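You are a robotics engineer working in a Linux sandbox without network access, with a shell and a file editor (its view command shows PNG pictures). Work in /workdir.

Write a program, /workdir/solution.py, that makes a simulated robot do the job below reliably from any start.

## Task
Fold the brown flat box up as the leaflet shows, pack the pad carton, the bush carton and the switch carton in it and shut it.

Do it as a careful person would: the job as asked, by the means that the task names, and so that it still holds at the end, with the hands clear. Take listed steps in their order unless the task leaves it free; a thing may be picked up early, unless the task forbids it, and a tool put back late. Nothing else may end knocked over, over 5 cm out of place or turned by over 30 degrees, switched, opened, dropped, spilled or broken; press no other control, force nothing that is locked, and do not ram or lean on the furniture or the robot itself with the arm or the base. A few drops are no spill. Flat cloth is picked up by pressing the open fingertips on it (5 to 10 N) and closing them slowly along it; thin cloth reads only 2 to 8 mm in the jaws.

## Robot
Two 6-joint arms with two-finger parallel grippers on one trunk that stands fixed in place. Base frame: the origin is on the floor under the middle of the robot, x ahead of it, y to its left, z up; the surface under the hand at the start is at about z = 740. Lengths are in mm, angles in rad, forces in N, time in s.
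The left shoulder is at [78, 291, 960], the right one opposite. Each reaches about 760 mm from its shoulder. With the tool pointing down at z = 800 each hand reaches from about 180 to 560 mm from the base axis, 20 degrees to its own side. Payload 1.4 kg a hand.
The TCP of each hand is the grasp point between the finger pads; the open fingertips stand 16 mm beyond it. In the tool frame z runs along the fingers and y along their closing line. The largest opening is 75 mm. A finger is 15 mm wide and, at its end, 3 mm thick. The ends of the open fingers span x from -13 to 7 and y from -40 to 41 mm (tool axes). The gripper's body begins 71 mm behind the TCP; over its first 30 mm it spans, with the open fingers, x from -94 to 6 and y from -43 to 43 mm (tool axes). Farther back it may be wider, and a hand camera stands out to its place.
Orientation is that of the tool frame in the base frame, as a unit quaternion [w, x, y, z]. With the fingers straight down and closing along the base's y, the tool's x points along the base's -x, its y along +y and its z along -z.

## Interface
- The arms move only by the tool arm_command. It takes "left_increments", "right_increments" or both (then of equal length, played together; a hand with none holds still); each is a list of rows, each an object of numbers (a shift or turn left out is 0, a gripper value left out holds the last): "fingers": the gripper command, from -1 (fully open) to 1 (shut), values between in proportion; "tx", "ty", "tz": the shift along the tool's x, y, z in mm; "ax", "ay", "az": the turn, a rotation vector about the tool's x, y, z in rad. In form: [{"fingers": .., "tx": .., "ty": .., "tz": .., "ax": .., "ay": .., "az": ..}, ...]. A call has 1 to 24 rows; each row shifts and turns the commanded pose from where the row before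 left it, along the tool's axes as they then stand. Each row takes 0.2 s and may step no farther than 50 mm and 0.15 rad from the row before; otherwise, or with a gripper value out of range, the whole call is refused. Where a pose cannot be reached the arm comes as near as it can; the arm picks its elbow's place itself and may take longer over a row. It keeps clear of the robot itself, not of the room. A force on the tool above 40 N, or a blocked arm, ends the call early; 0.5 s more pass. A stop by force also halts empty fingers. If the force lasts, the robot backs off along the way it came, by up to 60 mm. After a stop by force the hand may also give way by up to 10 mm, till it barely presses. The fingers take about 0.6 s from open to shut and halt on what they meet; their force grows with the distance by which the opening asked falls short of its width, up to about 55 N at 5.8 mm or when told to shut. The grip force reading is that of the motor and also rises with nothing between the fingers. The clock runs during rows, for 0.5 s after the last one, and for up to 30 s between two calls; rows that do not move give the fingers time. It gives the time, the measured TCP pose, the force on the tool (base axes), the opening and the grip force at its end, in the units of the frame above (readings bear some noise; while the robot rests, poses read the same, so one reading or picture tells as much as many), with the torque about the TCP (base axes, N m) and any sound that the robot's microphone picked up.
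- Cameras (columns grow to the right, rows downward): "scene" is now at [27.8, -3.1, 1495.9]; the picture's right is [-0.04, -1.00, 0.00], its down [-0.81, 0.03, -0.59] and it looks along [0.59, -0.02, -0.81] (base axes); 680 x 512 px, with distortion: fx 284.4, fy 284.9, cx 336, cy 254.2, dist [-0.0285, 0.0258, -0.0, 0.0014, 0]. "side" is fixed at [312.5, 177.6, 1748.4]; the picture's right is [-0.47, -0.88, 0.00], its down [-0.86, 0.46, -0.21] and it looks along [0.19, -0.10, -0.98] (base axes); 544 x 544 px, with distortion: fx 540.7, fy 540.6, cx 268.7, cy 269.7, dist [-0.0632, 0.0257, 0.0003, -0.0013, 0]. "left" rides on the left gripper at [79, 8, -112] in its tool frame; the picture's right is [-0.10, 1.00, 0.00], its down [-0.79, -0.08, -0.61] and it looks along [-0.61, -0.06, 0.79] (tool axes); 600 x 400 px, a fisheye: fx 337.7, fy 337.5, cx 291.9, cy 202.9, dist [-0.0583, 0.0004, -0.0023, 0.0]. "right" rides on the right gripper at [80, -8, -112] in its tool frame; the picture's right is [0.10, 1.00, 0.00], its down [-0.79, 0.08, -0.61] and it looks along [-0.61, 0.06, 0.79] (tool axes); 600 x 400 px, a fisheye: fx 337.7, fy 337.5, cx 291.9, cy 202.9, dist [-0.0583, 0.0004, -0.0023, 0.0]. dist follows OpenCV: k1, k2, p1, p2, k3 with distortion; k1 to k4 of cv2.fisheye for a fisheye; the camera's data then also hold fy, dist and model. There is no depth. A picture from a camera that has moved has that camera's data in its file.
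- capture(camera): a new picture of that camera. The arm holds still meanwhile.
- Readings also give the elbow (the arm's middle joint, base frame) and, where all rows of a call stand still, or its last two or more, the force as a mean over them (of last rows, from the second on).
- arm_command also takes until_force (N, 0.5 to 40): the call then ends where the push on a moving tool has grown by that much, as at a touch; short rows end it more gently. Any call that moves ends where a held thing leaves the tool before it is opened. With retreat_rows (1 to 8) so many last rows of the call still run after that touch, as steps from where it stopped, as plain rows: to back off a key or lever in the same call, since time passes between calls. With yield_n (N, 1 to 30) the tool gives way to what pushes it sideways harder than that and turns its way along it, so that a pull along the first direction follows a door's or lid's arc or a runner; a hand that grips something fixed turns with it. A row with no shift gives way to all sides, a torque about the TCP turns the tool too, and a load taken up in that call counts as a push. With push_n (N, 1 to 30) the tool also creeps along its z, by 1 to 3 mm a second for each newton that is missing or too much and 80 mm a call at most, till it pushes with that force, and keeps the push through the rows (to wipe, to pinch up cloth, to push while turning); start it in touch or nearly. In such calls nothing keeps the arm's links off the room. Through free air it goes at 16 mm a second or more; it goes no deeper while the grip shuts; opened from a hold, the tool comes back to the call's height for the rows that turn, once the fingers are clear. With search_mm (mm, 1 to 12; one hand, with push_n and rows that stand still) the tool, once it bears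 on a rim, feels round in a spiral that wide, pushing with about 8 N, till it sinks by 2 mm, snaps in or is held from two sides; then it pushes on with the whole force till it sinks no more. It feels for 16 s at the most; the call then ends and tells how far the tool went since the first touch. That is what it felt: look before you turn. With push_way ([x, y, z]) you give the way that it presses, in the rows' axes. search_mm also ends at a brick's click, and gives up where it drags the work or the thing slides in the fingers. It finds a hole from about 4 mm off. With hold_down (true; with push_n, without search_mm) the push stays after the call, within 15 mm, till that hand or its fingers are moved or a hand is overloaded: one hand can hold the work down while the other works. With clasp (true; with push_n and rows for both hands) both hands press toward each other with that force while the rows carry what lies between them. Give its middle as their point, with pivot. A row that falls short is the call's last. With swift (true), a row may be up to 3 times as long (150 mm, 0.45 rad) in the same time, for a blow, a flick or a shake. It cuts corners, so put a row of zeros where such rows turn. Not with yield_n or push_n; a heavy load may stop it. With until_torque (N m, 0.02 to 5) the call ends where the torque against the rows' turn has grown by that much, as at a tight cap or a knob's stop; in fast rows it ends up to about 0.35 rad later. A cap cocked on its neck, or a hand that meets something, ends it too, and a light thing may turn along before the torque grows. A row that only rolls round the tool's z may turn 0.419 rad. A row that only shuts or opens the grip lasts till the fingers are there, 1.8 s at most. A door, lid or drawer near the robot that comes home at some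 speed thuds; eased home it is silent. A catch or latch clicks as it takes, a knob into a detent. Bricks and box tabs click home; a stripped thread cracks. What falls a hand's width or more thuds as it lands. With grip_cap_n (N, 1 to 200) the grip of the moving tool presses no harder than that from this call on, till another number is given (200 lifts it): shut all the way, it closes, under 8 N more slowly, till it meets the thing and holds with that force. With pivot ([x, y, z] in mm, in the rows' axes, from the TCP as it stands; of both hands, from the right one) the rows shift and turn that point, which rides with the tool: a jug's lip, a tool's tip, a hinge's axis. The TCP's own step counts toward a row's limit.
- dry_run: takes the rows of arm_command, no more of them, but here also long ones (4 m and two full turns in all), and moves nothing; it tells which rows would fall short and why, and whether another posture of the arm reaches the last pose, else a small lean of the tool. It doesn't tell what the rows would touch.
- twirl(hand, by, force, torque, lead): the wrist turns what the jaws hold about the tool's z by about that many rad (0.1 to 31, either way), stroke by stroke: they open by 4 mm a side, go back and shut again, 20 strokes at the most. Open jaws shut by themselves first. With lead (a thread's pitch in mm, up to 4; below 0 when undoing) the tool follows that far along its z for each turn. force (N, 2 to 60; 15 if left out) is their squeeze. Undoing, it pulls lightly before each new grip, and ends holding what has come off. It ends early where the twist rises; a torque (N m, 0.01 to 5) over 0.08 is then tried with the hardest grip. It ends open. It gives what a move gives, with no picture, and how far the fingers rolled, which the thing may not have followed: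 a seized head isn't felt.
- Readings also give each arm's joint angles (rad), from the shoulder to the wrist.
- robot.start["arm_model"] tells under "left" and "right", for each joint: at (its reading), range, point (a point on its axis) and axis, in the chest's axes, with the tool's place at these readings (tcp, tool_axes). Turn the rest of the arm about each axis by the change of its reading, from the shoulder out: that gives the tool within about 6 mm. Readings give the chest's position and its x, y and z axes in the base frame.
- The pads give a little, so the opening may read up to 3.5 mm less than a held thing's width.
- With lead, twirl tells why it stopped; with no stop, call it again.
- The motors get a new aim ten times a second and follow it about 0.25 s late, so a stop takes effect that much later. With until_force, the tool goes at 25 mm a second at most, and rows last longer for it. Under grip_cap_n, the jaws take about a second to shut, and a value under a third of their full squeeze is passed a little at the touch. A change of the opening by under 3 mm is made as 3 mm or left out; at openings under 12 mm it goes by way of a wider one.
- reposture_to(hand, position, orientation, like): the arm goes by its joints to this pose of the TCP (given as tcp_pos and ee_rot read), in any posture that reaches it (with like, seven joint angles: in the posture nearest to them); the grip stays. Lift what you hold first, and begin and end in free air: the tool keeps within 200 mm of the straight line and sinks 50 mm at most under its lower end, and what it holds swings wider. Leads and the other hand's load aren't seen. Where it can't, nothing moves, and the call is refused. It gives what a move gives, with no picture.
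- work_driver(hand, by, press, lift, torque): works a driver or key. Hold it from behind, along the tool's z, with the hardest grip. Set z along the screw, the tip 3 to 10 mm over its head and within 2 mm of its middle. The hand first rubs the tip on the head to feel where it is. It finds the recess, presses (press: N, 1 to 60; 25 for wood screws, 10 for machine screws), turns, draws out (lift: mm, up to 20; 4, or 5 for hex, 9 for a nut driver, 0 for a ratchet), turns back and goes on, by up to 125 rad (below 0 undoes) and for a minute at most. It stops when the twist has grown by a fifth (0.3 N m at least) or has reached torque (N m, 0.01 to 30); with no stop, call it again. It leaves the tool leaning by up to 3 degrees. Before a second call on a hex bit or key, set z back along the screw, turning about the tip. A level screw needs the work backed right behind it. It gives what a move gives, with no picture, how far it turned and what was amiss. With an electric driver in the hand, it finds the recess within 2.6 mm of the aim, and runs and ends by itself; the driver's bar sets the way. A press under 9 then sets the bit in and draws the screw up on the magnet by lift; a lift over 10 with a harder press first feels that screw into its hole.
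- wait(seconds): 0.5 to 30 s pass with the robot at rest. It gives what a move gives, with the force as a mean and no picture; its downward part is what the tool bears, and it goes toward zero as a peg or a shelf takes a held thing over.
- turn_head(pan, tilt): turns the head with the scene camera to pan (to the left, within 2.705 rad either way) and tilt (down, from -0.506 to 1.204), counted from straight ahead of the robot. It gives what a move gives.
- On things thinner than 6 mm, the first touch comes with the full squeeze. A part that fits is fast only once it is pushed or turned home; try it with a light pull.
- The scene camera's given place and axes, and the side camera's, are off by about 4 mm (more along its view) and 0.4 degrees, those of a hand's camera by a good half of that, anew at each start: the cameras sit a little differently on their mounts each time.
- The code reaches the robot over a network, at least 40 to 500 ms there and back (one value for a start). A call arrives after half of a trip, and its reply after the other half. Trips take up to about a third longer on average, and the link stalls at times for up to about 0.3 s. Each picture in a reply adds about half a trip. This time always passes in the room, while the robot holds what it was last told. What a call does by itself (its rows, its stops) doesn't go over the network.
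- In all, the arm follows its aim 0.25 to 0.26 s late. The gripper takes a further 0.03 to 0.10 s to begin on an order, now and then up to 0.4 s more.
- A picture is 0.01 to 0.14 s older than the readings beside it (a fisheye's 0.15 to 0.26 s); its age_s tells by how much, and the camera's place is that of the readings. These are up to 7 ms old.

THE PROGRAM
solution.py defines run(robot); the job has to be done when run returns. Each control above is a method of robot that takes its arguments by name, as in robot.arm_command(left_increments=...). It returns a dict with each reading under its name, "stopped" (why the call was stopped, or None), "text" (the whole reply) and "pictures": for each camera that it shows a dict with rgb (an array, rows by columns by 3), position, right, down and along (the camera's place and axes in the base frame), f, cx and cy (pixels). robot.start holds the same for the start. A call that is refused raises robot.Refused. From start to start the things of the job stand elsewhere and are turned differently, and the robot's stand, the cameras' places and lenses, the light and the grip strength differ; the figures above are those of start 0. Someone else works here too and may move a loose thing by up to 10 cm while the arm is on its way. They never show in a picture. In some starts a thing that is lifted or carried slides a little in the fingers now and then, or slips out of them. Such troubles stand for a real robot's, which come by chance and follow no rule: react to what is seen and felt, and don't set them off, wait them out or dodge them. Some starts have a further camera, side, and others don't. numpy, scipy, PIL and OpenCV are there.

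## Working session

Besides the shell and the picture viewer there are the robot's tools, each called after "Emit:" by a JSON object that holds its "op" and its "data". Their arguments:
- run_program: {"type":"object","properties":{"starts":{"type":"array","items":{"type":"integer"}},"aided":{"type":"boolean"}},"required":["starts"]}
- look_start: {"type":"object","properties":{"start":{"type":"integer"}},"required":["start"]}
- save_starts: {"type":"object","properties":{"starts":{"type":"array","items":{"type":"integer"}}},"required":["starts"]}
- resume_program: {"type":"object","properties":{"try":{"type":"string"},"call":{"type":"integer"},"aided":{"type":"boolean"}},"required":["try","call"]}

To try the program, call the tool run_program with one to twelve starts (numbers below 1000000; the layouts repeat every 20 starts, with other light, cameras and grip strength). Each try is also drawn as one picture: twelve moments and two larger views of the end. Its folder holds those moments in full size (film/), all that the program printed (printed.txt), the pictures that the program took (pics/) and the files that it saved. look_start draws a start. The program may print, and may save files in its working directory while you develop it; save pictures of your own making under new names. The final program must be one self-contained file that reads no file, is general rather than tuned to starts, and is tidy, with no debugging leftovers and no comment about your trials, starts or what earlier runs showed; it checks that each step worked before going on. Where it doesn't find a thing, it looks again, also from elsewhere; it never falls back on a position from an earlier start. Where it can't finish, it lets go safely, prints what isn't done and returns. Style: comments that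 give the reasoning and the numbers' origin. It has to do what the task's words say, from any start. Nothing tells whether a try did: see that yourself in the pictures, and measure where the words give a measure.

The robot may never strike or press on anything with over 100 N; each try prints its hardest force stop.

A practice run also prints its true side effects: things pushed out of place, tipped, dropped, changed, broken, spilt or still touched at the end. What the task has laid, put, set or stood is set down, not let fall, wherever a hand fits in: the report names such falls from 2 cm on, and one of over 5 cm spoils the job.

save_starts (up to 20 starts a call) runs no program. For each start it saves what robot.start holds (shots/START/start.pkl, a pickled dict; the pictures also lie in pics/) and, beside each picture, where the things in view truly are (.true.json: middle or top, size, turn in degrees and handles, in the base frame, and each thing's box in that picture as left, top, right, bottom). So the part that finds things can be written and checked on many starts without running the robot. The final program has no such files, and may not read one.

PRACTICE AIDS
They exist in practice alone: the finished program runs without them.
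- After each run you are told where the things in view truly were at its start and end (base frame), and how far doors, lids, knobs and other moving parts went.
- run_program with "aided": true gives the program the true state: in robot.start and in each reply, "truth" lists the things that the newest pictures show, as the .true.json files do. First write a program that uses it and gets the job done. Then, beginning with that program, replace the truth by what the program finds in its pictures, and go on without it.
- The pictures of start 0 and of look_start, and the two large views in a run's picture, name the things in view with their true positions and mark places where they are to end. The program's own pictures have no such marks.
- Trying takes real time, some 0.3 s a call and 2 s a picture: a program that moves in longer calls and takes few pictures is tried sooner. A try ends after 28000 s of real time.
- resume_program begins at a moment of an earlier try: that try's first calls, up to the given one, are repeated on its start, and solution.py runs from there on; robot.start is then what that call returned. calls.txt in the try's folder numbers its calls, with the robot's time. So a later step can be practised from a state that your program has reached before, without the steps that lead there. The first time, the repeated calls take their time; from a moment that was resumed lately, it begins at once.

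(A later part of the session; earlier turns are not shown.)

```bash
cd /workdir && ls && ls dev src
```

```text
dev
log.txt
pics
runs
shots
solution.py
src
start0
tab.py
tab2.py
dev:
base.py
bot.py
bot2.py
bound.pkl
bound2.pkl
cal4.pkl
camlib.py
chk.sh
e1.py
e10.py
e11.py
e12.py
e2.py
e3.py
e4.py
e5.py
e6.py
e7.py
e8.py
e9.py
errm.py
errm2.py
fake.py
fit0.py
fitc.py
fitc2.py
geo.py
grip.py
h.py
kin.py
last.sh
lib.py
mkcal.py
mont.py
o.py
off.py
ortho.py
plot.py
rect.py
s1.py
s2.py
sh.py
spheres.pkl
stiff.py
t.py
x1.py
x10.py
x11.py
x12.py
x13.py
x14.py
x15.py
x2.py
x3.py
x4.py
x5.py
x6.py
x7.py
x8.py
x9.py

src:
a_head.py
b_camera.py
c_box.py
d_belief.py
e_arm.py
f_find.py
g_cell.py
```

```bash
cd /workdir && cat src/a_head.py src/b_camera.py src/c_box.py
```

```text
"""Folds the flat service kit box, packs the three cartons and shuts the lid."""
import re
from dataclasses import dataclass

import cv2
import numpy as np
from scipy.ndimage import map_coordinates
from scipy.spatial.transform import Rotation

DEG = np.pi / 180
UP = np.array([0.0, 0.0, 1.0])
ZERO = np.zeros(3)
TABLE = 740.0  # height of the bench top, from the task; the arms' calibration takes up the rest


class Trouble(Exception):
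    """A step went wrong in a way that looking again and retrying may mend."""


def vec(*values):
    return np.array(values, float)


def unit(v):
    return v / np.linalg.norm(v)


def rot(v):
    """The rotation matrix of a rotation vector."""
    return cv2.Rodrigues(np.asarray(v, float))[0]


def rotvec(matrix):
    return Rotation.from_matrix(matrix).as_rotvec()


def skew(v):
    return np.array([[0, -v[2], v[1]], [v[2], 0, -v[0]], [-v[1], v[0], 0]])


def nearest_rotation(matrix):
    u, _, v = np.linalg.svd(matrix)
    return u @ v


def wrap(angle):
    return (angle + np.pi) % (2 * np.pi) - np.pi


# ---------------------------------------------------------------- pictures

class Picture:
    """One picture with its lens and its camera's place."""

    def __init__(self, data):
        self.rgb = np.asarray(data["rgb"])
        self.position = vec(*data["position"])
        self.axes = nearest_rotation(np.array([data["right"], data["down"], data["along"]], float).T)
        self.focal = vec(data["f"], data.get("fy", data["f"]))
        self.centre = vec(data["cx"], data["cy"])
        self.dist = vec(*data.get("dist", [0] * 5))
        self.fisheye = data.get("model") == "fisheye"
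        colour = cv2.GaussianBlur(self.rgb.astype("f4"), (0, 0), 0.8)
        self.light = colour.mean(-1)
        # Red minus blue over the sum: about 0.17 higher on card than on the bench, in light or shade.
        self.brown = (colour[..., 0] - colour[..., 2]) / (colour.sum(-1) + 10)
        # The black hands hide things. Dark lines under 5 px are only the card's own cut edges.
        dark = (self.light < 0.45 * np.percentile(self.light, 85)).astype("u1")
        dark = cv2.morphologyEx(dark, cv2.MORPH_OPEN, np.ones((5, 5)))
        self.hidden = cv2.dilate(dark, np.ones((7, 7)))

    def project(self, points):
        x, y, z = np.moveaxis((points - self.position) @ self.axes, -1, 0)
        k = self.dist
        if self.fisheye:
            r = np.hypot(x, y) + 1e-9
            t = np.minimum(np.arctan2(r, z), 1.5)
            gain = t * np.polyval([k[3], k[2], k[1], k[0], 1], t * t) / r
            u, v = x * gain, y * gain
        else:
            z = np.maximum(z, 0.4 * np.hypot(x, y) + 1e-9)
            x, y = x / z, y / z
            r2 = x * x + y * y
            gain = np.polyval([k[4], k[1], k[0], 1], r2)
            u = x * gain + 2 * k[2] * x * y + k[3] * (r2 + 2 * x * x)
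            v = y * gain + 2 * k[3] * x * y + k[2] * (r2 + 2 * y * y)
        return np.stack([u, v], -1) * self.focal + self.centre

    @staticmethod
    def sample(image, pixels, outside=np.nan, order=1):
        return map_coordinates(image, [pixels[..., 1], pixels[..., 0]], order=order, cval=outside)

    def shows(self, pixels):
        return self.sample(self.hidden, pixels, 1, 0) == 0

    def from_above(self, corner, shape, step, height):
        """The picture laid onto a level plane: row i, column j is corner + step * (i, j)."""
        i, j = np.indices(shape)
        points = np.stack([corner[0] + step * i, corner[1] + step * j, np.full(shape, height)], -1)
        pixels = self.project(points).astype("f4")
        return cv2.remap(self.rgb, pixels, None, cv2.INTER_LINEAR).astype("f4")



    def finger_end(self, near):
        """The pixel of a black finger's end, which points up in its hand's pictures, or None."""
        corner = np.round(near).astype(int) - 18
        patch = self.light[corner[1]:corner[1] + 40, corner[0]:corner[0] + 37]
        patch = cv2.resize(patch, None, fx=4, fy=4, interpolation=cv2.INTER_CUBIC)
        finger, behind = np.percentile(patch[-20:], 10), np.median(patch[:40])
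        _, labels = cv2.connectedComponents((patch < (finger + behind) / 2).astype("u1"))
        rows, columns = np.nonzero(labels == labels[-1, patch[-1].argmin()])
        if behind < 1.6 * finger or rows.min() < 4 or np.ptp(columns[rows < rows.min() + 16]) > 48:
            return None
        return corner + (vec(columns[rows < rows.min() + 8].mean(), rows.min()) - 1.5) / 4
# ---------------------------------------------------------------- the box

def both_halves(half):
    return half + [(-x, y) for x, y in half[::-1]]


def box_panels():
    """name: (parent, a point on the crease, the crease's axis, outline, all as the blank lies flat).

    Box axes: origin under the middle of the base, y toward the lid, z up. The sizes are the
    blank's, measured in rectified pictures. A positive turn about the axis folds a panel inward.
    """
    panels = {
        "base": (None, None, None, both_halves([(101.5, -71.5), (101.5, 71.5)])),
        "front": ("base", (0, -71.5), (-1, 0), both_halves([(101.5, -122.5), (101.5, -71.5)])),
        "top": ("front", (0, -122.5), (-1, 0), both_halves([(99, -129.8), (99, -122.5)])),
        "inner": ("top", (0, -129.8), (-1, 0), both_halves([(95, -177.5), (98.5, -129.8)])),
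        "back": ("base", (0, 71.5), (1, 0), both_halves([(100.5, 71.5), (100.5, 122.5)])),
        "lid": ("back", (0, 122.5), (1, 0), both_halves([(97, 122.5), (97, 255.5)])),
        "flap": ("lid", (0, 255.5), (1, 0), both_halves([(92, 255.5), (80, 298)])),
    }
    side = np.array([(101.5, -68), (152.4, -68), (152.4, 68), (101.5, 68)])
    ear = np.array([(103.5, 68), (150.5, 68), (150.5, 109), (140, 127), (103.5, 127)])
    wing = np.array([(97, 129), (107, 132), (116, 139), (126, 151), (140, 177), (140, 232), (97, 249)])
    for sx in (1, -1):
        panels["side", sx] = ("base", (101.5 * sx, 0), (0, -sx), side * (sx, 1))
        panels["wing", sx] = ("lid", (97 * sx, 0), (0, -sx), wing * (sx, 1))
        for sy in (1, -1):
            panels["ear", sx, sy] = (("side", sx), (0, 68 * sy), (sy, 0), ear * (sx, sy))
    return panels


CARD = 3.0
PANELS = box_panels()
NAMES = list(PANELS)
CREASES = NAMES[1:]
TABS = [np.array([(38, -177.5), (42, -180), (70, -180), (74, -177.5)]) * (sx, 1) for sx in (1, -1)]


def lineage(name):
    return [] if name == "base" else [name] + lineage(PANELS[name][0])


def anticlockwise(outline):
    outline = np.array(outline, float)
    return outline if cv2.contourArea(outline.astype("f4"), True) > 0 else outline[::-1]


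OUTLINES = [(name, anticlockwise(PANELS[name][3])) for name in NAMES]
OUTLINES += [("inner", anticlockwise(tab)) for tab in TABS]


def edge_samples(step=4.0):
    """Points along all outlines, with the way along the edge, the way out and the panel's number."""
    rows = []
    for name, outline in OUTLINES:
        for a, b in zip(outline, np.roll(outline, -1, 0)):
            length = np.linalg.norm(b - a)
            along = (b - a) / length
            for s in np.linspace(3, length - 3, int(length / step)) if length > 9 else []:
                rows.append([*(a + s * along), 0, *along, 0, along[1], -along[0], 0, NAMES.index(name)])
    rows = np.array(rows)
    return rows[:, :3], rows[:, 3:6], rows[:, 6:9], rows[:, 9].astype(int)


EDGE_AT, EDGE_ALONG, EDGE_OUT, EDGE_PANEL = edge_samples()
MOVED_BY = np.array([[crease in lineage(name) for crease in CREASES] for name in NAMES])


class Shape:
    """The box at one place, with one set of crease angles."""

    def __init__(self, values):
        self.origin = vec(values[0], values[1], TABLE)
        self.axes = rot(UP * values[2])
        self.frames = {"base": (self.origin + UP * CARD / 2, self.axes)}
        self.hinges = []
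        for name, angle in zip(CREASES, values[3:]):
            parent, point, axis, _ = PANELS[name]
            shift, axes = self.frames[parent]
            point, axis = vec(*point, 0), vec(*axis, 0)
            turn = rot(axis * angle)
            self.frames[name] = (shift + axes @ (point - turn @ point), axes @ turn)
            self.hinges.append((shift + axes @ point, axes @ axis))

    def edges(self):
        """The edge samples in the room: place on the card's middle plane, along, out, face normal."""
        shift = np.array([self.frames[name][0] for name in NAMES])[EDGE_PANEL]
        axes = np.array([self.frames[name][1] for name in NAMES])[EDGE_PANEL]
        at, along, out = (np.einsum("nij,nj->ni", axes, v) for v in (EDGE_AT, EDGE_ALONG, EDGE_OUT))
        return shift + at, along, out, axes[:, :, 2]

    def covers(self, eye, points, margin=0.0):
        """For each point, the share of the way from the eye at which card is first met (or inf)."""
        first = np.full(len(points), np.inf)
        for name, outline in OUTLINES:
            shift, axes = self.frames[name]
            start, ways = (eye - shift) @ axes, (points - eye) @ axes
            sides = np.roll(outline, -1, 0) - outline
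            normals = np.c_[sides[:, 1], -sides[:, 0]] / np.linalg.norm(sides, axis=1)[:, None]
            limits = np.r_[(normals * outline).sum(1) + margin, CARD / 2 + margin, CARD / 2 + margin]
            normals = np.vstack([np.c_[normals, np.zeros(len(normals))], UP, -UP])
            rate = ways @ normals.T + 1e-12
            share = (limits - normals @ start) / rate
            enter = np.where(rate < 0, share, 0).max(1)
            leave = np.where(rate > 0, share, np.inf).min(1)
            first = np.where(enter < leave, np.minimum(first, enter), first)
        return first

    def motion(self, points, panels, gradient):
        """How gradient . point changes with the box's place and its crease angles."""
        columns = [gradient[:, 0], gradient[:, 1], np.cross(points - self.origin, gradient)[:, 2]]
        for k, (point, axis) in enumerate(self.hinges):
            columns.append(np.cross(points - point, gradient) @ axis * MOVED_BY[panels, k])
        return np.stack(columns, 1)


def image_normals(picture, points, along):
    pixels = picture.project(points)
    tangent = picture.project(points + along) - pixels
    length = np.linalg.norm(tangent, axis=1, keepdims=True) + 1e-9
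    return pixels, tangent[:, ::-1] * (1, -1) / length


def pixel_gradient(picture, points, normals):
    """Pixels across the edge for each millimetre that its point moves."""
    pixels = picture.project(points)
    return np.stack([((picture.project(points + e) - pixels) * normals).sum(1) for e in np.eye(3)], 1)


def silhouette(shape, picture):
    """The edge samples where card should stand against something else, and the way out there."""
    at, along, out, face = shape.edges()
    across = np.cross(along, at - picture.position)
    across /= np.linalg.norm(across, axis=1, keepdims=True) + 1e-9
    found = []
    for sign in (1, -1):
        way = sign * across
        # Of the cut edge's two rims, the one farther out in the picture makes the outline.
        rim = at + face * np.sign((face * way).sum(1))[:, None] * CARD / 2
        clear = (out * way).sum(1) > -0.15
        for gap in (0.8, 4.0):
            clear[clear] = np.isinf(shape.covers(picture.position, (rim + gap * way)[clear]))
        found.append((rim[clear], along[clear], way[clear], EDGE_PANEL[clear]))
    rim, along, way, panels = (np.concatenate(part) for part in zip(*found))
    pixels, normals = image_normals(picture, rim, along)
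    normals *= np.sign(((picture.project(rim + way) - pixels) * normals).sum(1))[:, None]
    return rim, panels, pixels, normals


def find_edges(picture, pixels, normals, reach):
    """Searches across each expected edge for the step from card to bench. Gives found, offset."""
    offsets = np.arange(-reach.max() - 3, reach.max() + 3.1, 0.5)
    line = pixels[:, None] + normals[:, None] * offsets[None, :, None]
    brown = np.where(picture.shows(line), picture.sample(picture.brown, line), np.nan)
    step = np.nan_to_num(brown[:, :-6] - brown[:, 6:], nan=-1)
    offsets = offsets[3:-3]
    nearness = np.abs(offsets) / reach[:, None]
    best = np.where(nearness < 1, step * (1 - 0.3 * nearness), -1).argmax(1).clip(1, len(offsets) - 2)
    before, peak, after = (step[np.arange(len(best)), best + k] for k in (-1, 0, 1))
    found = (peak > 0.04) & (before > 0) & (after > 0) & (peak >= np.maximum(before, after))
    fine = 0.25 * (before - after) / np.minimum(before - 2 * peak + after, -1e-6)
    return found, offsets[best] + fine.clip(-0.5, 0.5)
```

```bash
cd /workdir && cat src/d_belief.py src/e_arm.py
```

```text
# ---------------------------------------------------------------- what is known

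# The spread of each arm's errors before it has seen anything (the task gives some millimetres and
# 2 to 6 degrees in all): joint zeros, camera mount, sag per N m, the arm's foot, joint gains.
ARM_SPREAD = np.r_[[0.04] * 6, [3.5] * 3, [0.005] * 3, [0.02] * 4, [10] * 3, [0.05] * 3, [0.03] * 6]
HEAD_SPREAD = vec(5, 5, 8, 0.01, 0.01, 0.01)
# What these errors leave unexplained from one picture to the next (play in the gears).
PLAY = vec(0.8, 0.8, 0.8, 0.004, 0.004, 0.004)
BOX = slice(0, 3 + len(CREASES))
HEAD = slice(BOX.stop, BOX.stop + 6)
ARMS = {"left": slice(HEAD.stop, HEAD.stop + len(ARM_SPREAD))}
ARMS["right"] = slice(ARMS["left"].stop, ARMS["left"].stop + len(ARM_SPREAD))


class Belief:
    """A Kalman filter over the box's place and creases and the errors of the head and the arms.

    The box is the one gauge that all cameras see, so each picture of it both finds the box and
    tells where the hand that took it truly is.
    """

    def __init__(self):
        spread = np.r_[10, 10, 0.05, [0.003] * len(CREASES), HEAD_SPREAD, ARM_SPREAD, ARM_SPREAD]
        self.mean = np.zeros(len(spread))
        self.cov = np.diag(spread ** 2)

    def shape(self):
        return Shape(self.mean[BOX])

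    def angle(self, crease):
        return self.mean[3 + CREASES.index(crease)] / DEG

    def expect(self, crease, angle, spread):
        """After a fold: the crease should now stand at this angle, give or take spread (degrees)."""
        k = 3 + CREASES.index(crease)
        self.cov[k, :] = self.cov[:, k] = 0
        self.mean[k], self.cov[k, k] = angle * DEG, (spread * DEG) ** 2

    def shaken(self, shift, turn):
        """The box may have slid by about so many millimetres and degrees."""
        self.cov[:3, :3] += np.diag(vec(shift, shift, turn * DEG) ** 2)

    def measure(self, block, jacobian, values, spread):
        """Takes in that jacobian times a block of the state gives these values."""
        gain = self.cov[:, block] @ jacobian.T
        gain = gain @ np.linalg.inv(jacobian @ gain[block] + np.eye(len(values)) * spread ** 2)
        self.mean = self.mean + gain @ (values - jacobian @ self.mean[block])
        self.cov = self.cov - gain @ jacobian @ self.cov[block]

    def observe(self, picture, block, errors, pivot):
        """Fits the box's outline in a picture and corrects the picture's camera.

        errors maps the state's block to the camera's shift and turn about pivot. Gives the
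        number of outline samples that fit, and of those that should have been seen.
        """
        size = len(self.mean)
        to_camera = np.c_[np.zeros((6, size)), np.eye(6)]
        to_camera[:, block] = errors
        prior = np.r_[self.mean, np.zeros(6)]
        cov = np.diag(np.r_[np.zeros(size), PLAY ** 2])
        cov[:size, :size] = self.cov
        information = np.linalg.inv(cov)
        position, axes = picture.position, picture.axes

        def place_camera(state):
            error = to_camera @ state
            picture.position = pivot + error[:3] + rot(error[3:]) @ (position - pivot)
            picture.axes = rot(error[3:]) @ axes
            return pivot + error[:3]

        state, posterior = prior, information
        for limit in (45, 30, 18, 10, 6, 4, 3):
            centre, shape = place_camera(state), Shape(state[BOX])
            points, panels, pixels, normals = silhouette(shape, picture)
            gradient = pixel_gradient(picture, points, normals)
            jacobian = -np.c_[gradient, np.cross(points - centre, gradient)] @ to_camera
            jacobian[:, BOX] = shape.motion(points, panels, gradient)
            seen = picture.shows(pixels) & picture.shows(pixels + 3 * normals)
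            if seen.sum() < 10:
                break
            doubt = np.sqrt(((jacobian @ cov) * jacobian).sum(1))
            reach = np.minimum(3 * doubt + 3, limit)
            found, offset = find_edges(picture, pixels, normals, reach)
            jacobian, offset, width = jacobian[found], offset[found], np.maximum(reach[found] / 4, 1)
            change = np.zeros(len(state))
            for _ in range(4):
                # Neighbouring samples share their errors, so each counts as if 1.5 px or more off.
                weight = (1 + ((offset - jacobian @ change) / width) ** 2) ** -2 / (1.5 * width) ** 2
                posterior = information + jacobian.T @ (jacobian * weight[:, None])
                pull = jacobian.T @ (weight * offset) + information @ (prior - state)
                change = np.linalg.solve(posterior, pull)
            state = state + change
        else:
            good = int((np.abs(offset - jacobian @ change) < 1.2).sum())
            if good >= max(15, 0.4 * seen.sum()):
                place_camera(state)
                self.mean, self.cov = state[:size], np.linalg.inv(posterior)[:size, :size]
                return good, int(seen.sum())
        place_camera(prior)
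        return 0, int(seen.sum())


# ---------------------------------------------------------------- the arms

JOINTS = [0, 1, 3, 4, 5, 6]  # the third of the seven readings is not a joint of this arm
# From the force read against the lag behind the command: each joint's stiffness (N m a rad), and
# the lag that its friction leaves (rad).
STIFFNESS = vec(70, 75, 75, 10, 10, 10)
FRICTION_LAG = vec(4, 9, 9, 9, 5, 7) / 1000
FLEX = 0.1  # under load the links bend by a further tenth of the joints' lag, which no reading shows
MID_POSTURE = vec(0.7, 0.6, 1.6, 0.9, 1.57, 0)
TIP = vec(0, 0, 15)  # the end of the shut fingers, in the tool's axes
FINGER_ENDS = np.array([(6.4, 39, 14.6), (6.4, -39, 14.6)])  # the open ends as the camera sees them
ROW_TIME = 0.2


@dataclass
class Step:
    """Bring the tool's point to at, with these axes, this opening and this force on the work."""
    at: np.ndarray
    axes: np.ndarray
    point: np.ndarray = None
    opening: float = None
    force: np.ndarray = None
    speed: float = 150.0


class Arm:
    """One arm: its kinematics, its true place, and the rows that take it along a path."""

    def __init__(self, start, name, belief):
        self.name, self.belief = name, belief
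        self.side = 1 if name == "left" else -1
        model = start["arm_model"][name]
        chest, axes = vec(*start["chest position"]), np.array(start["chest axes"]).T
        self.zero, self.limits = np.array(model["at"])[JOINTS], np.array(model["range"])[JOINTS]
        self.points = np.array(model["point"])[JOINTS] @ axes.T + chest
        self.joint_axes = np.array([unit(axes @ model["axis"][j]) for j in JOINTS])
        self.tool = axes @ model["tcp"] + chest, nearest_rotation(axes @ np.array(model["tool_axes"]).T)
        self.foot = self.points[0]
        self.read(start)
        self.restart()

    def read(self, reply):
        self.joints = np.array(reply[self.name + "_joint angles"])[JOINTS]
        w, x, y, z = reply[self.name + "_ee_rot"]
        self.reading = vec(*reply[self.name + "_tcp_pos"]), Rotation.from_quat([x, y, z, w]).as_matrix()
        self.opening = reply[self.name + "_opening"]
        self.felt = vec(*reply[self.name + "_ft_force"])

    def restart(self):
        """At the start and after a stop, the commanded pose is the measured one."""
        self.command, self.commanded_joints = self.reading, self.joints
        self.goal_joints = self.joints
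        self.force, self.lead, self.heading = ZERO, np.zeros(6), np.zeros(6)

    def chain(self, joints):
        """The tool's place and axes, a point on each joint's axis, and the tool's Jacobian."""
        turn, shift, points, axes = np.eye(3), ZERO, [], []
        for point, axis, angle in zip(self.points, self.joint_axes, joints - self.zero):
            points.append(turn @ point + shift)
            axes.append(turn @ axis)
            local = rot(axis * angle)
            shift, turn = shift + turn @ (point - local @ point), turn @ local
        at, points, axes = turn @ self.tool[0] + shift, np.array(points), np.array(axes)
        return at, turn @ self.tool[1], points, np.vstack([np.cross(axes, at - points).T, axes.T])

    def solve(self, at, axes, joints=None):
        """Joints for a pose, and how far they stay from their limits (below 0: out of reach)."""
        if joints is None:
            bearing = np.arctan2(at[1] - self.foot[1], at[0] - self.foot[0])
            joints = np.r_[bearing * self.joint_axes[0, 2], MID_POSTURE[1:]]
        scale = vec(1, 1, 1, 200, 200, 200)
        for _ in range(60):
            now, now_axes, _, jacobian = self.chain(joints)
            error = np.r_[at - now, cv2.Rodrigues(axes @ now_axes.T)[0].ravel()] * scale
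            if np.abs(error).max() < 0.02:
                return joints, min((joints - self.limits[:, 0]).min(), (self.limits[:, 1] - joints).min())
            jacobian = jacobian * scale[:, None]
            change = np.linalg.solve(jacobian.T @ jacobian + 25 * np.eye(6), jacobian.T @ error)
            joints = joints + change * min(1, 0.4 / np.abs(change).max())
        return joints, -1.0

    def errors(self, joints, camera=False):
        """How the tool (or its camera) is shifted and turned by each error of ARM_SPREAD."""
        at, axes, points, jacobian = self.chain(joints)
        # Rough link masses (kg) are enough: the fitted sag of each joint scales its torque.
        loads = [(2, (points[1] + points[2]) / 2, 1.5), (3, (points[2] + points[3]) / 2, 1.0),
                 (4, points[4], 0.5), (5, points[5], 0.4), (6, at + axes @ (-35, 0, -100), 0.7)]
        torque = np.zeros(6)
        for count, centre, mass in loads:
            moments = np.cross(centre - points[:count], -UP * 9.81 * mass / 1000)
            torque[:count] += (moments * jacobian[3:, :count].T).sum(1)
        foot = np.eye(6)
        foot[:3, 3:] = -skew(at - self.foot)
        return np.hstack([jacobian, np.kron(np.eye(2), axes) * camera, (jacobian * torque)[:, 1:5],
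                          foot, jacobian * (joints - MID_POSTURE)])

    def error(self, joints):
        return self.errors(joints) @ self.belief.mean[ARMS[self.name]]

    def see_fingers(self, picture):
        """The open fingers' ends in the hand's own picture show how its camera sits on its mount."""
        at, axes = self.reading
        ends = at + FINGER_ENDS @ axes.T
        expected = picture.project(ends)
        found = [picture.finger_end(pixel) for pixel in expected]
        if self.opening > 74 and all(pixel is not None for pixel in found):
            points = ends.repeat(2, 0)
            gradient = pixel_gradient(picture, points, np.tile(np.eye(2), (2, 1)))
            mount = self.errors(self.joints, camera=True) - self.errors(self.joints)
            jacobian = -np.c_[gradient, np.cross(points - at, gradient)] @ mount
            self.belief.measure(ARMS[self.name], jacobian, (found - expected).ravel(), 1.0)

    def pose(self):
        """Where the tool truly is."""
        error = self.error(self.joints) - FLEX * self.chain(self.joints)[3] @ self.lead
        return self.reading[0] + error[:3], rot(error[3:]) @ self.reading[1]

    def goal(self):
        """Where the tool should truly be by now."""
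        (at, axes), error = self.chain(self.goal_joints)[:2], self.error(self.goal_joints)
        return at + error[:3], rot(error[3:]) @ axes

    def where(self, point=TIP):
        at, axes = self.pose()
        return at + axes @ point

    def give(self, way, point=TIP):
        """How many millimetres the tool's point gives along a way for each newton along it."""
        _, axes, _, jacobian = self.chain(self.joints)
        return ((np.r_[way, np.cross(axes @ point, way)] @ jacobian) ** 2 / STIFFNESS).sum() / 1000

    def joints_for(self, at, axes):
        """The joint readings at which the tool truly has this pose."""
        error = self.error(self.solve(at, axes, self.goal_joints)[0])
        joints, margin = self.solve(at - error[:3], rot(-error[3:]) @ axes, self.goal_joints)
        if margin < 0.01:
            raise Trouble(f"the {self.name} arm cannot reach {at.round()}")
        return joints

    def rows_to(self, joints, opening):
        """Rows that take the command to these joints, within a row's 50 mm and 0.15 rad."""
        at, axes = self.chain(joints)[:2]
        count = 1 + int(max(np.linalg.norm(at - self.command[0]) / 47,
                            np.linalg.norm(rotvec(self.command[1].T @ axes)) / 0.14))
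        rows = []
        for between in np.linspace(self.commanded_joints, joints, count + 1)[1:]:
            at, axes = self.chain(between)[:2]
            move = np.r_[self.command[1].T @ (at - self.command[0]), rotvec(self.command[1].T @ axes)]
            rows.append(dict(zip(("tx", "ty", "tz", "ax", "ay", "az"), move.tolist())))
            if opening is not None:
                rows[-1]["fingers"] = float(np.clip(1 - opening / 37.5, -1, 1))
            self.command = at, axes
        self.commanded_joints = joints
        return rows

    def plan(self, step):
        """Rows for one step. The command leads the path by what force and friction will bend."""
        self.step = step
        point = TIP if step.point is None else step.point
        force = ZERO if step.force is None else step.force
        start, start_axes = self.goal()
        start, start_force = start + start_axes @ point, self.force
        turn = rotvec(start_axes.T @ step.axes)
        stride = step.speed * ROW_TIME
        count = max(1, np.linalg.norm(step.at - start) / stride, np.linalg.norm(turn) / 0.1,
                    np.linalg.norm(force - start_force) / max(2, stride / 4))
        rows = []
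        for share in np.linspace(0, 1, int(np.ceil(count - 0.05)) + 1)[1:]:
            axes = start_axes @ rot(turn * share)
            joints = self.joints_for(start + (step.at - start) * share - axes @ point, axes)
            self.force = start_force + (force - start_force) * share
            wrench = np.r_[self.force, np.cross(axes @ point, self.force)] / 1000
            lead = self.chain(joints)[3].T @ wrench / STIFFNESS
            # Friction opposes a joint's motion, or the growing load on one that stands still.
            loading = np.where(np.abs(lead) > np.abs(self.lead), lead - self.lead, 0)
            moving = joints - self.goal_joints
            drive = np.where(np.abs(moving) > 0.002, moving, moving + loading)
            self.heading = np.clip(self.heading + drive / 0.002, -1, 1)
            self.goal_joints, self.lead = joints, lead
            rows += self.rows_to(joints + (1 + FLEX) * lead + FRICTION_LAG * self.heading, step.opening)
        return rows


def hand_axes(along, camera):
    """Tool axes with the fingers pointing along one vector and the camera on the side of another."""
    z = unit(along)
    x = unit(camera - z * (z @ camera))
    return np.array([x, np.cross(z, x), z]).T


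def easy_axes(arm, at, tilt=0.0, roll=0.0):
    """The hand tilted away from its arm's foot, and rolled so that its camera goes outward."""
    away = unit((at - arm.foot) * (1, 1, 0))
    camera = rot(-UP * arm.side * roll * DEG) @ -away
    return rot(np.cross(away, UP) * tilt * DEG) @ hand_axes(-UP, camera)
```

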